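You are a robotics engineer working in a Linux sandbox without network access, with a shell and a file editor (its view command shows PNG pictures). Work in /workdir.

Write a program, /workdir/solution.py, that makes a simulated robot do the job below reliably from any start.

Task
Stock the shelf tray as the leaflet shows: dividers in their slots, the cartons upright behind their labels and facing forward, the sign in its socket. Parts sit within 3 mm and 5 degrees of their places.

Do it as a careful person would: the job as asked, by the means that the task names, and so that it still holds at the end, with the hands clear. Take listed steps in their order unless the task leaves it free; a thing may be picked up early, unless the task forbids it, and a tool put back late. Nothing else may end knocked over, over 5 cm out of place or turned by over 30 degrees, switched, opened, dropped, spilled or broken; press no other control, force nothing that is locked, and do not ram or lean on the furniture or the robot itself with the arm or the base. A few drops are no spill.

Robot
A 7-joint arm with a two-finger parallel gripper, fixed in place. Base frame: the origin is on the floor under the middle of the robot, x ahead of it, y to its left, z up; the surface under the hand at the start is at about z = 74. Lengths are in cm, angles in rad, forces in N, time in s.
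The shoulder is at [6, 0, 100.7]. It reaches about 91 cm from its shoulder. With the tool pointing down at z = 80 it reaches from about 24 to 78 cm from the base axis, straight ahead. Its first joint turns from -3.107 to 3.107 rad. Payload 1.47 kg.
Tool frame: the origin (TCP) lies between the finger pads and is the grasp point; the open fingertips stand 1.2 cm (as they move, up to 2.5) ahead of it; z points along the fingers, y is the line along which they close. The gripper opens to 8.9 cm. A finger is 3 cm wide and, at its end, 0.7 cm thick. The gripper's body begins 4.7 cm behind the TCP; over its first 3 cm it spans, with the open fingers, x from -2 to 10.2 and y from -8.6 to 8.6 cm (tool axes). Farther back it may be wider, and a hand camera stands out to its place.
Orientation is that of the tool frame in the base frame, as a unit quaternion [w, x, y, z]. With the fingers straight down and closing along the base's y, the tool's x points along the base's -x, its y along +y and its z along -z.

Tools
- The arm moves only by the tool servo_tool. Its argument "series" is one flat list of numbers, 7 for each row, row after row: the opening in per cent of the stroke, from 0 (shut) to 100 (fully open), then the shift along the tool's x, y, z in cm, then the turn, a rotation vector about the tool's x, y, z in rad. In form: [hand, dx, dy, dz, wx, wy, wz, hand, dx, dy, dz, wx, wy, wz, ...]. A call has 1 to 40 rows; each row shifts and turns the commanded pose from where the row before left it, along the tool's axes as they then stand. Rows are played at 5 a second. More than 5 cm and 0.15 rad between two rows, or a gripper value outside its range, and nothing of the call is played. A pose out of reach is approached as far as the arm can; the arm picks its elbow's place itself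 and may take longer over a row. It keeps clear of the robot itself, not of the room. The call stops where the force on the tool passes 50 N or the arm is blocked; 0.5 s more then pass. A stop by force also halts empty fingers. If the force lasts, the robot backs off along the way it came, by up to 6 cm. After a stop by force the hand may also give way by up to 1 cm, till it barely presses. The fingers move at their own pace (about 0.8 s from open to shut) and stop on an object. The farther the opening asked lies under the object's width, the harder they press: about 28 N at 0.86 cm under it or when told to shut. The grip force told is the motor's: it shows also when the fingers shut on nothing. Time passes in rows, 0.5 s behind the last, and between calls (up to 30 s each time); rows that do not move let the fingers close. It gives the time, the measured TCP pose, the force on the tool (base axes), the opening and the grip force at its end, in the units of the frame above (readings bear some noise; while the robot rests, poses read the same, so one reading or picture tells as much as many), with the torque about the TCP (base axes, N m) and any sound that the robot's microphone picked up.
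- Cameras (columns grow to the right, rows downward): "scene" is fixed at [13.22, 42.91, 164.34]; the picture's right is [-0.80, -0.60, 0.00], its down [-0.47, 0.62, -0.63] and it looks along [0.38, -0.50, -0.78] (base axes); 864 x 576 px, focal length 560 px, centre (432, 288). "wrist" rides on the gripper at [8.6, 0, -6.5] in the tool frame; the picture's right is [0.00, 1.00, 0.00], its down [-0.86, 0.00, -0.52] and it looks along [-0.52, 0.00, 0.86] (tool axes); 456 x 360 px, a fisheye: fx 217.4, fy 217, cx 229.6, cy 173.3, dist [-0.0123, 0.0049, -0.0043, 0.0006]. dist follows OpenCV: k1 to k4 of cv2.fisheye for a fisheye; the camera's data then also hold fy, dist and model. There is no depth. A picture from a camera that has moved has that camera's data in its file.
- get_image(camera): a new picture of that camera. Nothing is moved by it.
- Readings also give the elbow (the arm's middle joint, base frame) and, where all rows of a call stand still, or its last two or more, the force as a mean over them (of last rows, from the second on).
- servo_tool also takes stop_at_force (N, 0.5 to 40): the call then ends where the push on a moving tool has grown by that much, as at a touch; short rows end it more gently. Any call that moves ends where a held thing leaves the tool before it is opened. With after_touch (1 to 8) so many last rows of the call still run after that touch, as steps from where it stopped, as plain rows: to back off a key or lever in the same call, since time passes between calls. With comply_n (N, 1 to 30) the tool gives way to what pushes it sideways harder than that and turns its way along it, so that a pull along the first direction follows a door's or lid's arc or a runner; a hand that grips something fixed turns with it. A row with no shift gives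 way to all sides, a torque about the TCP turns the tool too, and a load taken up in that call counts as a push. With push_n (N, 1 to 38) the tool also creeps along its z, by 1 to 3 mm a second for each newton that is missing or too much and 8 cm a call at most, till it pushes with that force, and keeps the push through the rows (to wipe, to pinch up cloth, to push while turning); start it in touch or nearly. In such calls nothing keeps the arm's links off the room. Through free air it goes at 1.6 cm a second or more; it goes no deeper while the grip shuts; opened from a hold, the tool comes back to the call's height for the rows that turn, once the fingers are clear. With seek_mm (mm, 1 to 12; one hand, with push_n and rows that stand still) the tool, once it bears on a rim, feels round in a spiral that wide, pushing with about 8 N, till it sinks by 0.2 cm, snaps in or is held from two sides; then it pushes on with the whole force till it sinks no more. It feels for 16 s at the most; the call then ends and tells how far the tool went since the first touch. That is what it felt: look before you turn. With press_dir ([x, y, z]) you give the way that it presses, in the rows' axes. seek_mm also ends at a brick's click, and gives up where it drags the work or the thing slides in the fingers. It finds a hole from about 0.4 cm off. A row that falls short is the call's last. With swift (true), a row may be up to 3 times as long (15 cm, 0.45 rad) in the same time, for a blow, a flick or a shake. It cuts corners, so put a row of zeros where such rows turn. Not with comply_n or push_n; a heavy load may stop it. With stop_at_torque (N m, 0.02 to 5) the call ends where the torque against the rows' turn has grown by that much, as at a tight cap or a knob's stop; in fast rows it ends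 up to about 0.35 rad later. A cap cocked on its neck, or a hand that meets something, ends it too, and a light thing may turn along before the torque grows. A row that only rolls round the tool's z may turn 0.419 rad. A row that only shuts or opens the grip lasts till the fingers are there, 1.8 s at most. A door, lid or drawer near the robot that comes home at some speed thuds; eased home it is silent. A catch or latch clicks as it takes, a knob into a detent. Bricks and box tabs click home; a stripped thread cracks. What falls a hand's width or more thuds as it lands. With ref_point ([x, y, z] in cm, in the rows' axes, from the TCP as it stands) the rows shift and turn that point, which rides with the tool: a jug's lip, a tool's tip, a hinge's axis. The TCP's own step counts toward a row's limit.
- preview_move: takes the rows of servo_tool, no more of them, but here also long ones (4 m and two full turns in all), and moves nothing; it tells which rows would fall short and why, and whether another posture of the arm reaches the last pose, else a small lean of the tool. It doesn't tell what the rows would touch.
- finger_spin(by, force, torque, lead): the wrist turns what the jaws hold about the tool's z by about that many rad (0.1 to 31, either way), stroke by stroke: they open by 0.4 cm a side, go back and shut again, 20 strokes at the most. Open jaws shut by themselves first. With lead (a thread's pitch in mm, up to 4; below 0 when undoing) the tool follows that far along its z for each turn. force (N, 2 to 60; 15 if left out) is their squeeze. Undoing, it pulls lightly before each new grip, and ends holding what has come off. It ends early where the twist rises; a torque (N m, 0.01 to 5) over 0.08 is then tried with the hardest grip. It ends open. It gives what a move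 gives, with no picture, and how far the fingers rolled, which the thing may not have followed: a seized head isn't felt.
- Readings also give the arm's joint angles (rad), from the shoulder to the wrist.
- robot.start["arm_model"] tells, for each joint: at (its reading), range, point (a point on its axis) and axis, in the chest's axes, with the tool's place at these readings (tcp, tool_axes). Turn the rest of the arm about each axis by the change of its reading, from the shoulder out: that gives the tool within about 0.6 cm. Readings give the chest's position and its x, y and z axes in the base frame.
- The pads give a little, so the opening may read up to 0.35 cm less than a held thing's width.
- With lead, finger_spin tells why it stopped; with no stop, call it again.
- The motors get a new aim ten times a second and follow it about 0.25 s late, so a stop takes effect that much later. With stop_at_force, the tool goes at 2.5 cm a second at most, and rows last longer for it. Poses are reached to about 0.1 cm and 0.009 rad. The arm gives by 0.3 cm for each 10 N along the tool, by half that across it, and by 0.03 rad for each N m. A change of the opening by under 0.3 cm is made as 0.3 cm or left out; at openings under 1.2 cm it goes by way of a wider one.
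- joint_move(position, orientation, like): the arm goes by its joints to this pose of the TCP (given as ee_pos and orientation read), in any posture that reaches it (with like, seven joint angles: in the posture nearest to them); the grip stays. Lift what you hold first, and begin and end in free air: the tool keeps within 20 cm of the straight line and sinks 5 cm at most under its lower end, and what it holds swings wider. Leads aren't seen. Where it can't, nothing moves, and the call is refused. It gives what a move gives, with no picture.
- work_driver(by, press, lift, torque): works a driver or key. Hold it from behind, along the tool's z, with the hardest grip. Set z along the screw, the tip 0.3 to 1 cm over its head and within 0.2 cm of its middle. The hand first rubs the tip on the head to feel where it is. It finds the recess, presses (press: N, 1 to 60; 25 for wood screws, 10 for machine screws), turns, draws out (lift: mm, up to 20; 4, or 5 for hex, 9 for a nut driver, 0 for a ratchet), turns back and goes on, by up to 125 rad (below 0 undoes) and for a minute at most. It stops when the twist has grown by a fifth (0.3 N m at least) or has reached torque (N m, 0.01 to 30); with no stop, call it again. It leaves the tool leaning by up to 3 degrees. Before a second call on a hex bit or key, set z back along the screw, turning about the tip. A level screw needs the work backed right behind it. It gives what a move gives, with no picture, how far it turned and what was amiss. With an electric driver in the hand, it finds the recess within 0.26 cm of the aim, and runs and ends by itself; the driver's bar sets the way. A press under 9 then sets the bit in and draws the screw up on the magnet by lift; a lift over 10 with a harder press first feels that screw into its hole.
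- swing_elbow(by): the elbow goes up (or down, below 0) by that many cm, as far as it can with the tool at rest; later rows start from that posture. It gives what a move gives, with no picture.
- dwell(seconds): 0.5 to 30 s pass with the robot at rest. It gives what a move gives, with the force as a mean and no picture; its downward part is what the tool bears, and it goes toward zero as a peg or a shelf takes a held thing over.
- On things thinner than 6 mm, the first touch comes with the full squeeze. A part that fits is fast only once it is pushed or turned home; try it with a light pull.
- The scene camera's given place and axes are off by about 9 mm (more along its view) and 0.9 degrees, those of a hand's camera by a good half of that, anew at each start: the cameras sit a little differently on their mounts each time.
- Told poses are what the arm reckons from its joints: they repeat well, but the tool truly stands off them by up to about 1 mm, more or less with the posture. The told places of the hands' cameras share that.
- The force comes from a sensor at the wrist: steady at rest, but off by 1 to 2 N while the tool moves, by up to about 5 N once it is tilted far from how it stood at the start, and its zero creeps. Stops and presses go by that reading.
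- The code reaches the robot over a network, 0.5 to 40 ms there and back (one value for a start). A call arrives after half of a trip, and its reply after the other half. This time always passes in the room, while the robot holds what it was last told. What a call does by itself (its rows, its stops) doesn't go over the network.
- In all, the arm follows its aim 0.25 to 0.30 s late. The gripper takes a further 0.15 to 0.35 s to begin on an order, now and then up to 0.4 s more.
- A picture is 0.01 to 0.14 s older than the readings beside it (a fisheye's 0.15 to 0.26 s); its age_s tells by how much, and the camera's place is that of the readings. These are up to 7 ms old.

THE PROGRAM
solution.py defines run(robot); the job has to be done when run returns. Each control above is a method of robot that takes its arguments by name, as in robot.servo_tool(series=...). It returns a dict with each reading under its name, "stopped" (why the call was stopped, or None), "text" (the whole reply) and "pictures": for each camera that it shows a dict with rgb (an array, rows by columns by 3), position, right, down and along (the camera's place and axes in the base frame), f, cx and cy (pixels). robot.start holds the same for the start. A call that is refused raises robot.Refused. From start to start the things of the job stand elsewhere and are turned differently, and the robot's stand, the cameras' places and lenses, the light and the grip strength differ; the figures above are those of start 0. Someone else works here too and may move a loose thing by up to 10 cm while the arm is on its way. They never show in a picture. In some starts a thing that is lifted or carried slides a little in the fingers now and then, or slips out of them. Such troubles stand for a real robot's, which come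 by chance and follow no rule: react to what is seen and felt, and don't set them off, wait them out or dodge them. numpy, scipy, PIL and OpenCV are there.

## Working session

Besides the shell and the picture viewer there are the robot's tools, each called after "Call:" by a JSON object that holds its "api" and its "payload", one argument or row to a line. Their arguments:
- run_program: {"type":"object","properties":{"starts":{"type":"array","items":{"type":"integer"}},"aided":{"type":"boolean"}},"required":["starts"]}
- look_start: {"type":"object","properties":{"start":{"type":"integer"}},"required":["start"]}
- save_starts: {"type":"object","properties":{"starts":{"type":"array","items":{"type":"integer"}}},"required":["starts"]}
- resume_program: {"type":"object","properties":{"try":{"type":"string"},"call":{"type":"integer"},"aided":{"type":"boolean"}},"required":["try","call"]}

Start 0 reads:
t: 0.0
ee_pos: [31.65, -35.87, 106.8]
orientation: [0.0, 0.001, 1.0, 0.0]
ft_force: [0.0, 0.0, 0.0]
ft_torque: [0.0, 0.0, 0.0]
grip_width: 8.88
grip_force: 0.0
joint angles: [-0.942, -0.131, -0.005, 1.894, 0.0, 1.379, 2.194]
elbow: [6.79, -1.2, 130.38]
chest position: [-0.02, 0.02, 100.71]
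chest axes: [[1.0, -0.0004, 0.0], [0.0004, 1.0, 0.0], [0.0, 0.0, 1.0]]
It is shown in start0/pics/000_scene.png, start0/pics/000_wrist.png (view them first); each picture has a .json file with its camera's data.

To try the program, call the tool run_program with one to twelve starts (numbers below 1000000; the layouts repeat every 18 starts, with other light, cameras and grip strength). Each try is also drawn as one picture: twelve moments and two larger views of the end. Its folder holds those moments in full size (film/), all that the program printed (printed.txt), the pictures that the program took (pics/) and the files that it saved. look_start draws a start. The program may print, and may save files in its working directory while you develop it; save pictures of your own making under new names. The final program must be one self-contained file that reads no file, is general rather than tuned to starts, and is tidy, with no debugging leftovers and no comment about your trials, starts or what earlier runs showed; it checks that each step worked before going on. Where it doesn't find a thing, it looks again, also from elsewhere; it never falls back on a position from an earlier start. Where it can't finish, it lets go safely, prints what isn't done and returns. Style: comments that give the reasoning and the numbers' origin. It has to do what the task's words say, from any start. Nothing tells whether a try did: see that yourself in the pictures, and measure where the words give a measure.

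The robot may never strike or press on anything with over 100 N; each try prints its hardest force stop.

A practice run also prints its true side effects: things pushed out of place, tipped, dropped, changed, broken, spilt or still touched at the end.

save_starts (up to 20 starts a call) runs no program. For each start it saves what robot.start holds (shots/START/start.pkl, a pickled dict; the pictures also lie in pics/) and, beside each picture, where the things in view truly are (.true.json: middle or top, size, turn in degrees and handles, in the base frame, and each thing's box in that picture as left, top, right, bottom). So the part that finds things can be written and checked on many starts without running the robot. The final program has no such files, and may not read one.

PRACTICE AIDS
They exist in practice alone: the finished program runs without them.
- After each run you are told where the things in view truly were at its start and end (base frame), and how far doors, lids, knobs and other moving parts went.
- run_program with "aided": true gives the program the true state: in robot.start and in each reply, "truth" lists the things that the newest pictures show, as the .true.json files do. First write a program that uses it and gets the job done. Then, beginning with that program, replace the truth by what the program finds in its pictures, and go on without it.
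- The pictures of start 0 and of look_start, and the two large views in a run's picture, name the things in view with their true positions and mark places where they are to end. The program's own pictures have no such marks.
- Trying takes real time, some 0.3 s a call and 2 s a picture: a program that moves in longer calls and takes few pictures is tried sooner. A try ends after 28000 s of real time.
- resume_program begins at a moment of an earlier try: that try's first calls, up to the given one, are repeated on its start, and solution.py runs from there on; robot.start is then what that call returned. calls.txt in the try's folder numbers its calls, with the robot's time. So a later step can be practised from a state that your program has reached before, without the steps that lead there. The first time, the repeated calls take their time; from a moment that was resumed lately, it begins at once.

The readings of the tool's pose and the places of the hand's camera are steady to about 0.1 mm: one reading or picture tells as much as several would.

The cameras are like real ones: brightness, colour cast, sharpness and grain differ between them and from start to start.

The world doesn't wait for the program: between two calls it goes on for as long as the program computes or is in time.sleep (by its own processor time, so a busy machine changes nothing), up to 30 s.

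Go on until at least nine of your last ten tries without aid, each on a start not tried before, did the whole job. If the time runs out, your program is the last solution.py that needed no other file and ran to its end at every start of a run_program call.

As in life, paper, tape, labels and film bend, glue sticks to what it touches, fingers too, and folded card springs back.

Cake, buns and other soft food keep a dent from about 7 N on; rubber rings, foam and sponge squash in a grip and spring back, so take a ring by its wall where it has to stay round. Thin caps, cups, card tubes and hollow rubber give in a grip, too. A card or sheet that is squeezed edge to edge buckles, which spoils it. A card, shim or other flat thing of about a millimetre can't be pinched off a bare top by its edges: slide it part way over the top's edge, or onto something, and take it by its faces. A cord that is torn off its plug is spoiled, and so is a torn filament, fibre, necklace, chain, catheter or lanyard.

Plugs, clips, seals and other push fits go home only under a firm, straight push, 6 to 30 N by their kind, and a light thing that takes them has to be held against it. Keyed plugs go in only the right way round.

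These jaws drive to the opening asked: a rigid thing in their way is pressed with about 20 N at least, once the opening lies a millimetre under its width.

```bash
cd /workdir; ls -laR . | head -50; cat start0/pics/*.json; nproc; python3 -c "import cv2, scipy, numpy; print(cv2.__version__, scipy.__version__, numpy.__version__)"
```

```text
.:
total 16
drwxr-xr-x  4 agent agent 4096 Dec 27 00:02 .
drwxr-xr-x 22 root  root  4096 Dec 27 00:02 ..
drwxr-xr-x  2 agent agent 4096 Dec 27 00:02 pics
drwxr-xr-x  3 agent agent 4096 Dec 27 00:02 start0

./pics:
total 8
drwxr-xr-x 2 agent agent 4096 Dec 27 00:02 .
drwxr-xr-x 4 agent agent 4096 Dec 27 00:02 ..

./start0:
total 12
drwxr-xr-x 3 agent agent 4096 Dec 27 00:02 .
drwxr-xr-x 4 agent agent 4096 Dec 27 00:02 ..
drwxr-xr-x 2 agent agent 4096 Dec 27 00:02 pics

./start0/pics:
total 1016
drwxr-xr-x 2 agent agent   4096 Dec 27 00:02 .
drwxr-xr-x 3 agent agent   4096 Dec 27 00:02 ..
-rw-r--r-- 1 agent agent    196 Jan  1  1970 000_scene.json
-rw-r--r-- 1 agent agent 750293 Jan  1  1970 000_scene.png
-rw-r--r-- 1 agent agent    272 Jan  1  1970 000_wrist.json
-rw-r--r-- 1 agent agent 268149 Jan  1  1970 000_wrist.png
{"position": [13.22, 42.91, 164.34], "right": [-0.8019, -0.5975, 0.0], "down": [-0.4652, 0.6243, -0.6276], "along": [0.375, -0.5032, -0.7785], "f": 560.2, "cx": 432.0, "cy": 288.0, "age_s": 0.071}{"position": [23.11, -35.73, 113.28], "right": [0.0014, 1.0, -0.0008], "down": [0.8561, -0.0008, 0.5169], "along": [0.5169, -0.0014, -0.8561], "f": 217.4, "cx": 229.6, "cy": 173.3, "fy": 217.0, "dist": [-0.0123, 0.0049, -0.0043, 0.0006], "model": "fisheye", "age_s": 0.19}2
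4.12.0 1.16.1 2.3.5
```

View /workdir/start0/pics/000_scene.png

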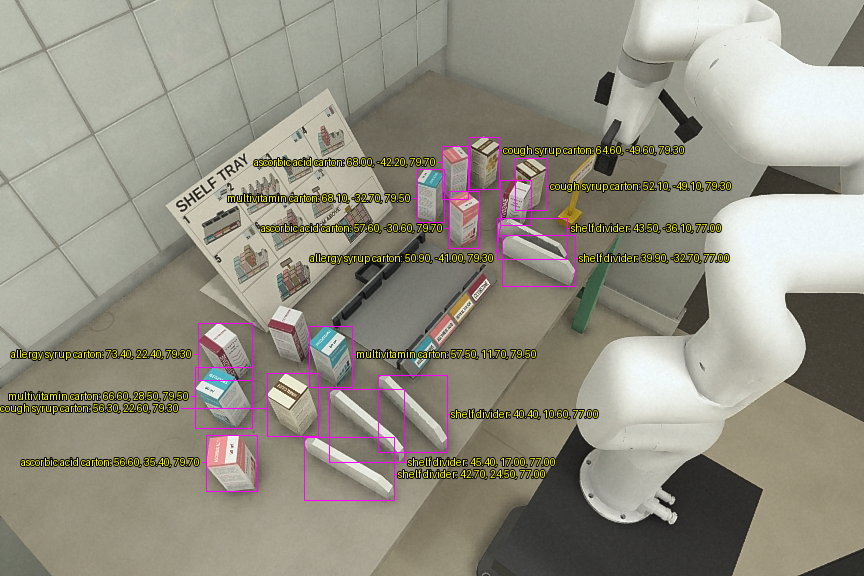

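View /workdir/start0/pics/000_wrist.png

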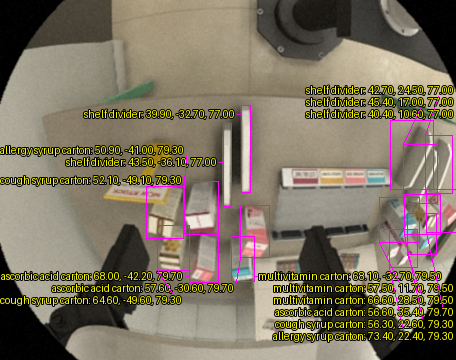

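Call:
{"api": "save_starts", "payload": {
  "starts": [0,1,2,3,4,5,6,7,8,9,10,11,12,13,14,15,16,17]
}}

```text
shots/0: start.pkl, pics/000_scene.true.json, pics/000_wrist.true.json
shots/1: start.pkl, pics/000_scene.true.json, pics/000_wrist.true.json
shots/2: start.pkl, pics/000_scene.true.json, pics/000_wrist.true.json
shots/3: start.pkl, pics/000_scene.true.json, pics/000_wrist.true.json
shots/4: start.pkl, pics/000_scene.true.json, pics/000_wrist.true.json
shots/5: start.pkl, pics/000_scene.true.json, pics/000_wrist.true.json
shots/6: start.pkl, pics/000_scene.true.json, pics/000_wrist.true.json
shots/7: start.pkl, pics/000_scene.true.json, pics/000_wrist.true.json
shots/8: start.pkl, pics/000_scene.true.json, pics/000_wrist.true.json
shots/9: start.pkl, pics/000_scene.true.json, pics/000_wrist.true.json
shots/10: start.pkl, pics/000_scene.true.json, pics/000_wrist.true.json
shots/11: start.pkl, pics/000_scene.true.json, pics/000_wrist.true.json
shots/12: start.pkl, pics/000_scene.true.json, pics/000_wrist.true.json
shots/13: start.pkl, pics/000_scene.true.json, pics/000_wrist.true.json
shots/14: start.pkl, pics/000_scene.true.json, pics/000_wrist.true.json
shots/15: start.pkl, pics/000_scene.true.json, pics/000_wrist.true.json
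shots/16: start.pkl, pics/000_scene.true.json, pics/000_wrist.true.json
shots/17: start.pkl, pics/000_scene.true.json, pics/000_wrist.true.json
```

```bash
cd /workdir; ls -R shots/0; cat shots/0/pics/000_scene.true.json; echo; python3 -c "
import pickle
s=pickle.load(open('shots/0/start.pkl','rb'))
for k,v in s.items():
    if k=='pictures':
        for c,p in v.items(): print(c,{a:(b if a!='rgb' else b.shape) for a,b in p.items()})
    else: print(k,v)
"
```

```text
shots/0:
pics
start.pkl

shots/0/pics:
000_scene.json
000_scene.png
000_scene.true.json
000_wrist.json
000_wrist.png
000_wrist.true.json
{"time_s": 0.0, "things": [{"name": "shelf divider", "centre": [40.4, 10.6, 77.0], "size": [1.2, 16.4, 6.0], "yaw": -101.0, "tilt": 0, "foot_top_z": [74.0, 80.0], "box": [378, 375, 447, 452]}, {"name": "shelf divider", "centre": [45.4, 17.0, 77.0], "size": [1.2, 16.4, 6.0], "yaw": -94.0, "tilt": 0, "foot_top_z": [74.0, 80.0], "box": [329, 389, 404, 462]}, {"name": "shelf divider", "centre": [42.7, 24.5, 77.0], "size": [1.2, 16.4, 6.0], "yaw": -83.0, "tilt": 0, "foot_top_z": [74.0, 80.0], "box": [304, 437, 394, 500]}, {"name": "shelf divider", "centre": [39.9, -32.7, 77.0], "size": [1.2, 16.4, 6.0], "yaw": -89.0, "tilt": 0, "foot_top_z": [74.0, 80.0], "box": [502, 235, 575, 286]}, {"name": "shelf divider", "centre": [43.5, -36.1, 77.0], "size": [1.2, 16.4, 6.0], "yaw": -91.0, "tilt": 0, "foot_top_z": [74.0, 80.0], "box": [497, 218, 567, 259]}, {"name": "multivitamin carton", "centre": [68.1, -32.7, 79.5], "size": [4.5, 4.5, 11.0], "yaw": 103.0, "tilt": 0, "foot_top_z": [74.0, 85.0], "box": [417, 169, 444, 222]}, {"name": "multivitamin carton", "centre": [57.5, 11.7, 79.5], "size": [4.5, 4.5, 11.0], "yaw": -87.0, "tilt": 0, "foot_top_z": [74.0, 85.0], "box": [309, 326, 352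, 387]}, {"name": "multivitamin carton", "centre": [66.6, 28.5, 79.5], "size": [4.5, 4.5, 11.0], "yaw": -169.0, "tilt": 0, "foot_top_z": [74.0, 85.0], "box": [195, 367, 252, 428]}, {"name": "ascorbic acid carton", "centre": [56.6, 35.4, 79.7], "size": [4.4, 4.4, 11.4], "yaw": -47.0, "tilt": 0, "foot_top_z": [74.0, 85.4], "box": [206, 435, 257, 491]}, {"name": "ascorbic acid carton", "centre": [68.0, -42.2, 79.7], "size": [4.4, 4.4, 11.4], "yaw": -25.0, "tilt": 0, "foot_top_z": [74.0, 85.4], "box": [442, 146, 468, 199]}, {"name": "ascorbic acid carton", "centre": [57.6, -30.6, 79.7], "size": [4.4, 4.4, 11.4], "yaw": -106.0, "tilt": 0, "foot_top_z": [74.0, 85.4], "box": [449, 191, 479, 248]}, {"name": "cough syrup carton", "centre": [56.3, 22.6, 79.3], "size": [4.7, 4.7, 10.7], "yaw": 5.0, "tilt": 0, "foot_top_z": [74.0, 84.7], "box": [267, 373, 318, 436]}, {"name": "cough syrup carton", "centre": [64.6, -49.6, 79.3], "size": [4.7, 4.7, 10.7], "yaw": -95.0, "tilt": 0, "foot_top_z": [74.0, 84.7], "box": [469, 137, 499, 189]}, {"name": "cough syrup carton", "centre": [52.1, -49.1, 79.3], "size": [4.7, 4.7, 10.7], "yaw": 164.0, "tilt": 0, "foot_top_z": [74.0, 84.7], "box": [515, 158, 546, 210]}, {"name": "allergy syrup carton", "centre": [73.4, 22.4, 79.3], "size": [4.6, 4.6, 10.7], "yaw": -89.0, "tilt": 0, "foot_top_z": [74.0, 84.7], "box": [198, 323, 252, 380]}, {"name": "allergy syrup carton", "centre": [50.9, -41.0, 79.3], "size": [4.6, 4.6, 10.7], "yaw": -170.0, "tilt": 0, "foot_top_z": [74.0, 84.7], "box": [500, 180, 531, 225]}]}
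stopped None
text t: 0.0
ee_pos: [31.65, -35.87, 106.8]
orientation: [0.0, 0.001, 1.0, 0.0]
ft_force: [0.0, 0.0, 0.0]
ft_torque: [0.0, 0.0, 0.0]
grip_width: 8.88
grip_force: 0.0
joint angles: [-0.942, -0.131, -0.005, 1.894, 0.0, 1.379, 2.194]
elbow: [6.79, -1.2, 130.38]
chest position: [-0.02, 0.02, 100.71]
chest axes: [[1.0, -0.0004, 0.0], [0.0004, 1.0, 0.0], [0.0, 0.0, 1.0]]
t 0.0
ee_pos [31.65, -35.87, 106.8]
orientation [0.0, 0.001, 1.0, 0.0]
ft_force [0.0, 0.0, 0.0]
ft_torque [0.0, 0.0, 0.0]
grip_width 8.88
grip_force 0.0
joint angles [-0.942, -0.131, -0.005, 1.894, 0.0, 1.379, 2.194]
elbow [6.79, -1.2, 130.38]
chest position [-0.02, 0.02, 100.71]
chest axes [[1.0, -0.0004, 0.0], [0.0004, 1.0, 0.0], [0.0, 0.0, 1.0]]
scene {'position': array([ 13.22,  42.91, 164.34]), 'right': array([-0.8019, -0.5975,  0.    ]), 'down': array([-0.4652,  0.6243, -0.6276]), 'along': array([ 0.375 , -0.5032, -0.7785]), 'f': 560.2, 'cx': 432.0, 'cy': 288.0, 'age_s': 0.071, 'rgb': (576, 864, 3)}
wrist {'position': array([ 23.11, -35.73, 113.28]), 'right': array([ 1.4e-03,  1.0e+00, -8.0e-04]), 'down': array([ 8.561e-01, -8.000e-04,  5.169e-01]), 'along': array([ 0.5169, -0.0014, -0.8561]), 'f': 217.4, 'cx': 229.6, 'cy': 173.3, 'fy': 217.0, 'dist': array([-0.0123,  0.0049, -0.0043,  0.0006]), 'model': 'fisheye', 'age_s': 0.19, 'rgb': (360, 456, 3)}
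arm_model {'at': [-0.94318, -0.13038, -0.00576, 1.89316, -0.00087, 1.37916, 2.19388], 'range': [[-3.05433, 3.05433], [-2.02458, 2.05949], [-3.05433, 3.05433], [-0.05236, 3.15905], [-3.05433, 3.05433], [-1.65806, 3.10669], [-3.05433, 3.05433]], 'point': [[6.0, 0.0, 0.0], [6.0, 0.0, 0.0], [3.76, 3.08, 29.05], [6.8, -1.15, 29.73], [27.24, -29.68, 30.8], [27.24, -29.68, 30.8], [31.67, -35.85, 21.1]], 'axis': [[0.0, 0.0, 1.0], [0.8095, 0.5872, 0.0], [-0.0763, 0.1052, 0.9915], [0.8128, 0.5826, 0.0007], [0.572, -0.7978, -0.1909], [0.8127, 0.5827, 0.0], [-0.0002, 0.0003, -1.0]], 'slides': [False, False, False, False, False, False, False], 'tcp': [31.67, -35.85, 6.12], 'tool_axes': [[-1.0, 0.001, 0.0002], [0.001, 1.0, 0.0003], [-0.0002, 0.0003, -1.0]]}
```

View /workdir/shots/0/pics/000_scene.png

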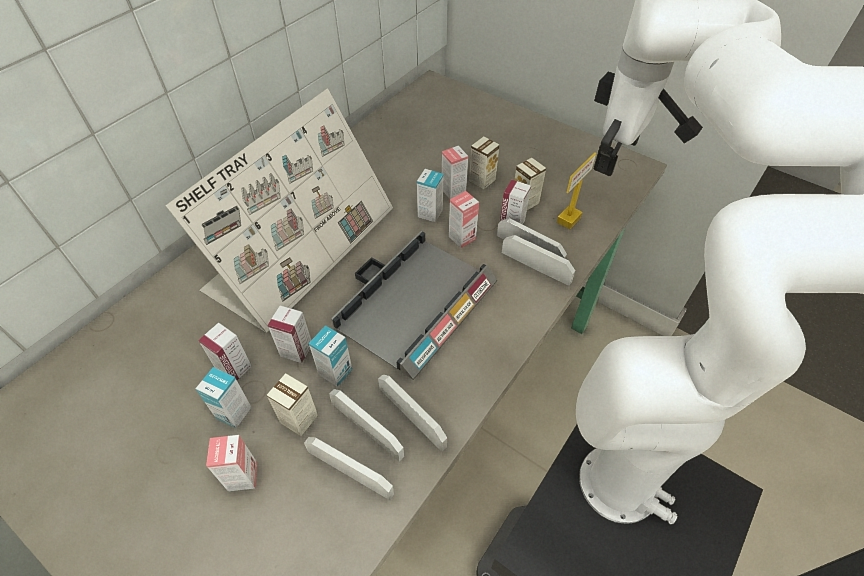

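```bash
cd /workdir; python3 -c "
from PIL import Image
for k in range(3):
    W=Image.new('RGB',(864*2,576*3))
    for i in range(6):
        W.paste(Image.open(f'shots/{k*6+i}/pics/000_scene.png'),((i%2)*864,(i//2)*576))
    W.save(f'pics/m{k}.png')
im=Image.open('shots/0/pics/000_scene.png').crop((150,70,520,400)).resize((1480,1320),Image.LANCZOS).save('pics/z.png')
"
python3 -c "
import json,pickle
for i in range(18):
    s=pickle.load(open(f'shots/{i}/start.pkl','rb'))
    print(i,s['ee_pos'],s['orientation'],s['chest position'],s['pictures']['scene']['position'],s['pictures']['scene']['f'],s['pictures']['wrist']['f'])
    d={}
    for c in ('scene','wrist'):
        for t in json.load(open(f'shots/{i}/pics/000_{c}.true.json'))['things']:
            d[(t['name'],tuple(t['centre']))]=t
    for k,t in d.items(): print('   ',t['name'],t['centre'],t['size'],t['yaw'],t['tilt'],t['foot_top_z'], {a:b for a,b in t.items() if a not in ('name','centre','size','yaw','tilt','foot_top_z','box')})
" > truth_all.txt; head -120 truth_all.txt
```

```text
0 [31.65, -35.87, 106.8] [0.0, 0.001, 1.0, 0.0] [-0.02, 0.02, 100.71] [ 13.22  42.91 164.34] 560.2 217.4
    shelf divider [40.4, 10.6, 77.0] [1.2, 16.4, 6.0] -101.0 0 [74.0, 80.0] {}
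    shelf divider [45.4, 17.0, 77.0] [1.2, 16.4, 6.0] -94.0 0 [74.0, 80.0] {}
    shelf divider [42.7, 24.5, 77.0] [1.2, 16.4, 6.0] -83.0 0 [74.0, 80.0] {}
    shelf divider [39.9, -32.7, 77.0] [1.2, 16.4, 6.0] -89.0 0 [74.0, 80.0] {}
    shelf divider [43.5, -36.1, 77.0] [1.2, 16.4, 6.0] -91.0 0 [74.0, 80.0] {}
    multivitamin carton [68.1, -32.7, 79.5] [4.5, 4.5, 11.0] 103.0 0 [74.0, 85.0] {}
    multivitamin carton [57.5, 11.7, 79.5] [4.5, 4.5, 11.0] -87.0 0 [74.0, 85.0] {}
    multivitamin carton [66.6, 28.5, 79.5] [4.5, 4.5, 11.0] -169.0 0 [74.0, 85.0] {}
    ascorbic acid carton [56.6, 35.4, 79.7] [4.4, 4.4, 11.4] -47.0 0 [74.0, 85.4] {}
    ascorbic acid carton [68.0, -42.2, 79.7] [4.4, 4.4, 11.4] -25.0 0 [74.0, 85.4] {}
    ascorbic acid carton [57.6, -30.6, 79.7] [4.4, 4.4, 11.4] -106.0 0 [74.0, 85.4] {}
    cough syrup carton [56.3, 22.6, 79.3] [4.7, 4.7, 10.7] 5.0 0 [74.0, 84.7] {}
    cough syrup carton [64.6, -49.6, 79.3] [4.7, 4.7, 10.7] -95.0 0 [74.0, 84.7] {}
    cough syrup carton [52.1, -49.1, 79.3] [4.7, 4.7, 10.7] 164.0 0 [74.0, 84.7] {}
    allergy syrup carton [73.4, 22.4, 79.3] [4.6, 4.6, 10.7] -89.0 0 [74.0, 84.7] {}
    allergy syrup carton [50.9, -41.0, 79.3] [4.6, 4.6, 10.7] -170.0 0 [74.0, 84.7] {}
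1 [19.24, 31.24, 108.74] [0.0, 0.001, 1.0, 0.0] [0.01, -0.01, 100.7] [ 16.97 118.13 157.98] 791.3 217.4
    shelf divider [35.6, 31.9, 77.0] [1.2, 16.4, 6.0] -82.0 0 [74.0, 80.0] {}
    shelf divider [38.5, 36.1, 77.0] [1.2, 16.4, 6.0] -91.0 0 [74.0, 80.0] {}
    shelf divider [37.1, 43.5, 77.0] [1.2, 16.4, 6.0] -102.0 0 [74.0, 80.0] {}
    shelf divider [36.9, -9.9, 77.0] [1.2, 16.4, 6.0] -99.0 0 [74.0, 80.0] {}
    shelf divider [35.5, -17.5, 77.0] [1.2, 16.4, 6.0] -79.0 0 [74.0, 80.0] {}
    multivitamin carton [60.4, -12.4, 79.5] [4.5, 4.5, 11.0] 47.0 0 [74.0, 85.0] {}
    multivitamin carton [51.0, 29.3, 79.5] [4.5, 4.5, 11.0] -81.0 0 [74.0, 85.0] {}
    multivitamin carton [72.0, 43.4, 79.5] [4.5, 4.5, 11.0] -95.0 0 [74.0, 85.0] {}
    ascorbic acid carton [53.2, 50.2, 79.7] [4.4, 4.4, 11.4] -59.0 0 [74.0, 85.4] {}
    ascorbic acid carton [60.5, -22.4, 79.7] [4.4, 4.4, 11.4] 9.0 0 [74.0, 85.4] {}
    ascorbic acid carton [51.4, -11.5, 79.7] [4.4, 4.4, 11.4] -102.0 0 [74.0, 85.4] {}
    cough syrup carton [51.7, 40.4, 79.3] [4.7, 4.7, 10.7] 17.0 0 [74.0, 84.7] {}
    cough syrup carton [69.6, -25.8, 79.3] [4.7, 4.7, 10.7] -82.0 0 [74.0, 84.7] {}
    cough syrup carton [60.4, -34.1, 79.3] [4.7, 4.7, 10.7] -162.0 0 [74.0, 84.7] {}
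    allergy syrup carton [67.0, 36.0, 79.3] [4.6, 4.6, 10.7] -116.0 0 [74.0, 84.7] {}
    allergy syrup carton [51.8, -23.6, 79.3] [4.6, 4.6, 10.7] 7.0 0 [74.0, 84.7] {}
2 [39.55, 13.94, 107.44] [0.0, 0.001, 1.0, 0.0] [-0.01, -0.0, 100.7] [-27.76  82.98 165.64] 791.3 217.4
    shelf divider [41.6, 27.4, 77.0] [1.2, 16.4, 6.0] -90.0 0 [74.0, 80.0] {}
    shelf divider [48.6, 30.8, 77.0] [1.2, 16.4, 6.0] -89.0 0 [74.0, 80.0] {}
    shelf divider [41.6, 23.1, 77.0] [1.2, 16.4, 6.0] -81.0 0 [74.0, 80.0] {}
    shelf divider [45.8, -17.0, 77.0] [1.2, 16.4, 6.0] -94.0 0 [74.0, 80.0] {}
    shelf divider [52.6, -22.1, 77.0] [1.2, 16.4, 6.0] -96.0 0 [74.0, 80.0] {}
    multivitamin carton [68.1, -19.0, 79.5] [4.5, 4.5, 11.0] 79.0 0 [74.0, 85.0] {}
    multivitamin carton [55.9, 23.9, 79.5] [4.5, 4.5, 11.0] -82.0 0 [74.0, 85.0] {}
    multivitamin carton [76.8, 42.5, 79.5] [4.5, 4.5, 11.0] -75.0 0 [74.0, 85.0] {}
    ascorbic acid carton [52.2, 49.1, 79.7] [4.4, 4.4, 11.4] -50.0 0 [74.0, 85.4] {}
    ascorbic acid carton [68.9, -27.6, 79.7] [4.4, 4.4, 11.4] -18.0 0 [74.0, 85.4] {}
    ascorbic acid carton [59.5, -16.3, 79.7] [4.4, 4.4, 11.4] -101.0 0 [74.0, 85.4] {}
    cough syrup carton [56.9, 38.3, 79.3] [4.7, 4.7, 10.7] 7.0 0 [74.0, 84.7] {}
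    cough syrup carton [68.3, -38.8, 79.3] [4.7, 4.7, 10.7] -122.0 0 [74.0, 84.7] {}
    cough syrup carton [54.3, -38.1, 79.3] [4.7, 4.7, 10.7] -164.0 0 [74.0, 84.7] {}
    allergy syrup carton [69.1, 39.9, 79.3] [4.6, 4.6, 10.7] -124.0 0 [74.0, 84.7] {}
    allergy syrup carton [54.5, -28.6, 79.3] [4.6, 4.6, 10.7] -98.0 0 [74.0, 84.7] {}
3 [45.82, -6.71, 103.89] [0.0, 0.0, 1.0, 0.0] [-0.0, 0.0, 100.69] [  7.46 108.07 171.3 ] 791.3 217.4
    shelf divider [41.3, 31.2, 77.0] [1.2, 16.4, 6.0] -102.0 0 [74.0, 80.0] {}
    shelf divider [39.6, 36.6, 77.0] [1.2, 16.4, 6.0] -90.0 0 [74.0, 80.0] {}
    shelf divider [37.4, 40.9, 77.0] [1.2, 16.4, 6.0] -89.0 0 [74.0, 80.0] {}
    shelf divider [39.4, -11.7, 77.0] [1.2, 16.4, 6.0] -97.0 0 [74.0, 80.0] {}
    shelf divider [38.8, -16.0, 77.0] [1.2, 16.4, 6.0] -90.0 0 [74.0, 80.0] {}
    multivitamin carton [60.9, -10.4, 79.5] [4.5, 4.5, 11.0] 95.0 0 [74.0, 85.0] {}
    multivitamin carton [53.7, 29.5, 79.5] [4.5, 4.5, 11.0] -80.0 0 [74.0, 85.0] {}
    multivitamin carton [66.3, 50.4, 79.5] [4.5, 4.5, 11.0] -112.0 0 [74.0, 85.0] {}
    ascorbic acid carton [44.9, 46.5, 79.7] [4.4, 4.4, 11.4] -93.0 0 [74.0, 85.4] {}
    ascorbic acid carton [60.4, -26.8, 79.7] [4.4, 4.4, 11.4] 177.0 0 [74.0, 85.4] {}
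    ascorbic acid carton [53.6, -11.4, 79.7] [4.4, 4.4, 11.4] 82.0 0 [74.0, 85.4] {}
    cough syrup carton [52.7, 41.6, 79.3] [4.7, 4.7, 10.7] 1.0 0 [74.0, 84.7] {}
    cough syrup carton [68.8, -29.5, 79.3] [4.7, 4.7, 10.7] -143.0 0 [74.0, 84.7] {}
    cough syrup carton [45.6, -29.1, 79.3] [4.7, 4.7, 10.7] 171.0 0 [74.0, 84.7] {}
    allergy syrup carton [67.5, 41.7, 79.3] [4.6, 4.6, 10.7] -73.0 0 [74.0, 84.7] {}
    allergy syrup carton [52.4, -21.3, 79.3] [4.6, 4.6, 10.7] -100.0 0 [74.0, 84.7] {}
4 [43.2, 9.16, 102.02] [-0.001, 0.001, 1.0, 0.0] [0.0, -0.0, 100.7] [  6.89 -66.44 145.82] 745.8 217.4
    shelf divider [40.3, 20.0, 77.0] [1.2, 16.4, 6.0] -94.0 0 [74.0, 80.0] {}
    shelf divider [36.8, 26.8, 77.0] [1.2, 16.4, 6.0] -96.0 0 [74.0, 80.0] {}
    shelf divider [37.8, 31.5, 77.0] [1.2, 16.4, 6.0] -95.0 0 [74.0, 80.0] {}
    shelf divider [39.4, -17.6, 77.0] [1.2, 16.4, 6.0] -90.0 0 [74.0, 80.0] {}
    shelf divider [35.9, -23.8, 77.0] [1.2, 16.4, 6.0] -97.0 0 [74.0, 80.0] {}
    multivitamin carton [66.0, -22.1, 79.5] [4.5, 4.5, 11.0] -112.0 0 [74.0, 85.0] {}
    multivitamin carton [52.9, 20.6, 79.5] [4.5, 4.5, 11.0] -96.0 0 [74.0, 85.0] {}
    multivitamin carton [68.7, 37.8, 79.5] [4.5, 4.5, 11.0] -99.0 0 [74.0, 85.0] {}
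    ascorbic acid carton [51.6, 45.4, 79.7] [4.4, 4.4, 11.4] -92.0 0 [74.0, 85.4] {}
    ascorbic acid carton [61.9, -34.7, 79.7] [4.4, 4.4, 11.4] 9.0 0 [74.0, 85.4] {}
    ascorbic acid carton [51.7, -23.6, 79.7] [4.4, 4.4, 11.4] -108.0 0 [74.0, 85.4] {}
    cough syrup carton [52.4, 35.8, 79.3] [4.7, 4.7, 10.7] -6.0 0 [74.0, 84.7] {}
    cough syrup carton [70.6, -30.8, 79.3] [4.7, 4.7, 10.7] -107.0 0 [74.0, 84.7] {}
    cough syrup carton [48.2, -41.5, 79.3] [4.7, 4.7, 10.7] -165.0 0 [74.0, 84.7] {}
    allergy syrup carton [51.3, 28.4, 79.3] [4.6, 4.6, 10.7] -100.0 0 [74.0, 84.7] {}
    allergy syrup carton [53.5, -30.8, 79.3] [4.6, 4.6, 10.7] -103.0 0 [74.0, 84.7] {}
5 [45.25, -9.85, 101.25] [0.0, 0.0, 1.0, 0.0] [-0.01, 0.03, 100.71] [ 38.36  71.82 147.76] 566.3 217.4
    shelf divider [38.2, 13.6, 77.0] [1.2, 16.4, 6.0] -85.0 0 [74.0, 80.0] {}
    shelf divider [44.7, 21.4, 77.0] [1.2, 16.4, 6.0] -95.0 0 [74.0, 80.0] {}
    shelf divider [39.7, 27.9, 77.0] [1.2, 16.4, 6.0] -97.0 0 [74.0, 80.0] {}
    shelf divider [37.1, -23.8, 77.0] [1.2, 16.4, 6.0] -83.0 0 [74.0, 80.0] {}
    shelf divider [40.8, -35.1, 77.0] [1.2, 16.4, 6.0] -83.0 0 [74.0, 80.0] {}
    multivitamin carton [61.4, -27.1, 79.5] [4.5, 4.5, 11.0] 85.0 0 [74.0, 85.0] {}
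    multivitamin carton [52.9, 14.4, 79.5] [4.5, 4.5, 11.0] -75.0 0 [74.0, 85.0] {}
    multivitamin carton [68.0, 32.9, 79.5] [4.5, 4.5, 11.0] 140.0 0 [74.0, 85.0] {}
    ascorbic acid carton [61.1, 38.7, 79.7] [4.4, 4.4, 11.4] -90.0 0 [74.0, 85.4] {}
    ascorbic acid carton [73.3, -33.1, 79.7] [4.4, 4.4, 11.4] -64.0 0 [74.0, 85.4] {}
    ascorbic acid carton [50.6, -27.2, 79.7] [4.4, 4.4, 11.4] -93.0 0 [74.0, 85.4] {}
    cough syrup carton [52.6, 27.5, 79.3] [4.7, 4.7, 10.7] 10.0 0 [74.0, 84.7] {}
    cough syrup carton [58.9, -46.9, 79.3] [4.7, 4.7, 10.7] -94.0 0 [74.0, 84.7] {}
    cough syrup carton [51.5, -45.3, 79.3] [4.7, 4.7, 10.7] -154.0 0 [74.0, 84.7] {}
    allergy syrup carton [60.8, 25.2, 79.3] [4.6, 4.6, 10.7] -110.0 0 [74.0, 84.7] {}
    allergy syrup carton [58.6, -34.3, 79.3] [4.6, 4.6, 10.7] -72.0 0 [74.0, 84.7] {}
6 [41.66, 4.65, 102.78] [0.0, 0.0, 1.0, 0.0] [0.0, -0.0, 100.71] [-16.91  89.35 164.45] 791.3 217.4
    shelf divider [38.1, 22.2, 77.0] [1.2, 16.4, 6.0] -88.0 0 [74.0, 80.0] {}
    shelf divider [37.0, 26.8, 77.0] [1.2, 16.4, 6.0] -90.0 0 [74.0, 80.0] {}
    shelf divider [39.7, 34.3, 77.0] [1.2, 16.4, 6.0] -121.0 0 [74.0, 80.0] {}
    shelf divider [35.2, -18.1, 77.0] [1.2, 16.4, 6.0] -92.0 0 [74.0, 80.0] {}
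    shelf divider [38.5, -30.0, 77.0] [1.2, 16.4, 6.0] -69.0 0 [74.0, 80.0] {}
    multivitamin carton [61.6, -24.7, 79.5] [4.5, 4.5, 11.0] 161.0 0 [74.0, 85.0] {}
    multivitamin carton [52.2, 22.6, 79.5] [4.5, 4.5, 11.0] -103.0 0 [74.0, 85.0] {}
    multivitamin carton [68.4, 34.8, 79.5] [4.5, 4.5, 11.0] -82.0 0 [74.0, 85.0] {}
    ascorbic acid carton [48.6, 43.7, 79.7] [4.4, 4.4, 11.4] -58.0 0 [74.0, 85.4] {}
    ascorbic acid carton [60.6, -33.1, 79.7] [4.4, 4.4, 11.4] 26.0 0 [74.0, 85.4] {}
    ascorbic acid carton [52.2, -22.6, 79.7] [4.4, 4.4, 11.4] -75.0 0 [74.0, 85.4] {}
    cough syrup carton [51.7, 30.6, 79.3] [4.7, 4.7, 10.7] 69.0 0 [74.0, 84.7] {}
    cough syrup carton [61.0, -45.3, 79.3] [4.7, 4.7, 10.7] -122.0 0 [74.0, 84.7] {}
    cough syrup carton [49.9, -40.6, 79.3] [4.7, 4.7, 10.7] -161.0 0 [74.0, 84.7] {}
    allergy syrup carton [59.4, 32.2, 79.3] [4.6, 4.6, 10.7] -117.0 0 [74.0, 84.7] {}
    allergy syrup carton [52.5, -33.2, 79.3] [4.6, 4.6, 10.7] -91.0 0 [74.0, 84.7] {}
7 [26.38, 40.54, 100.1] [0.0, 0.003, 1.0, -0.001] [-0.0, -0.0, 100.71] [ 28.48 -53.99 163.62] 522.1 217.4
```

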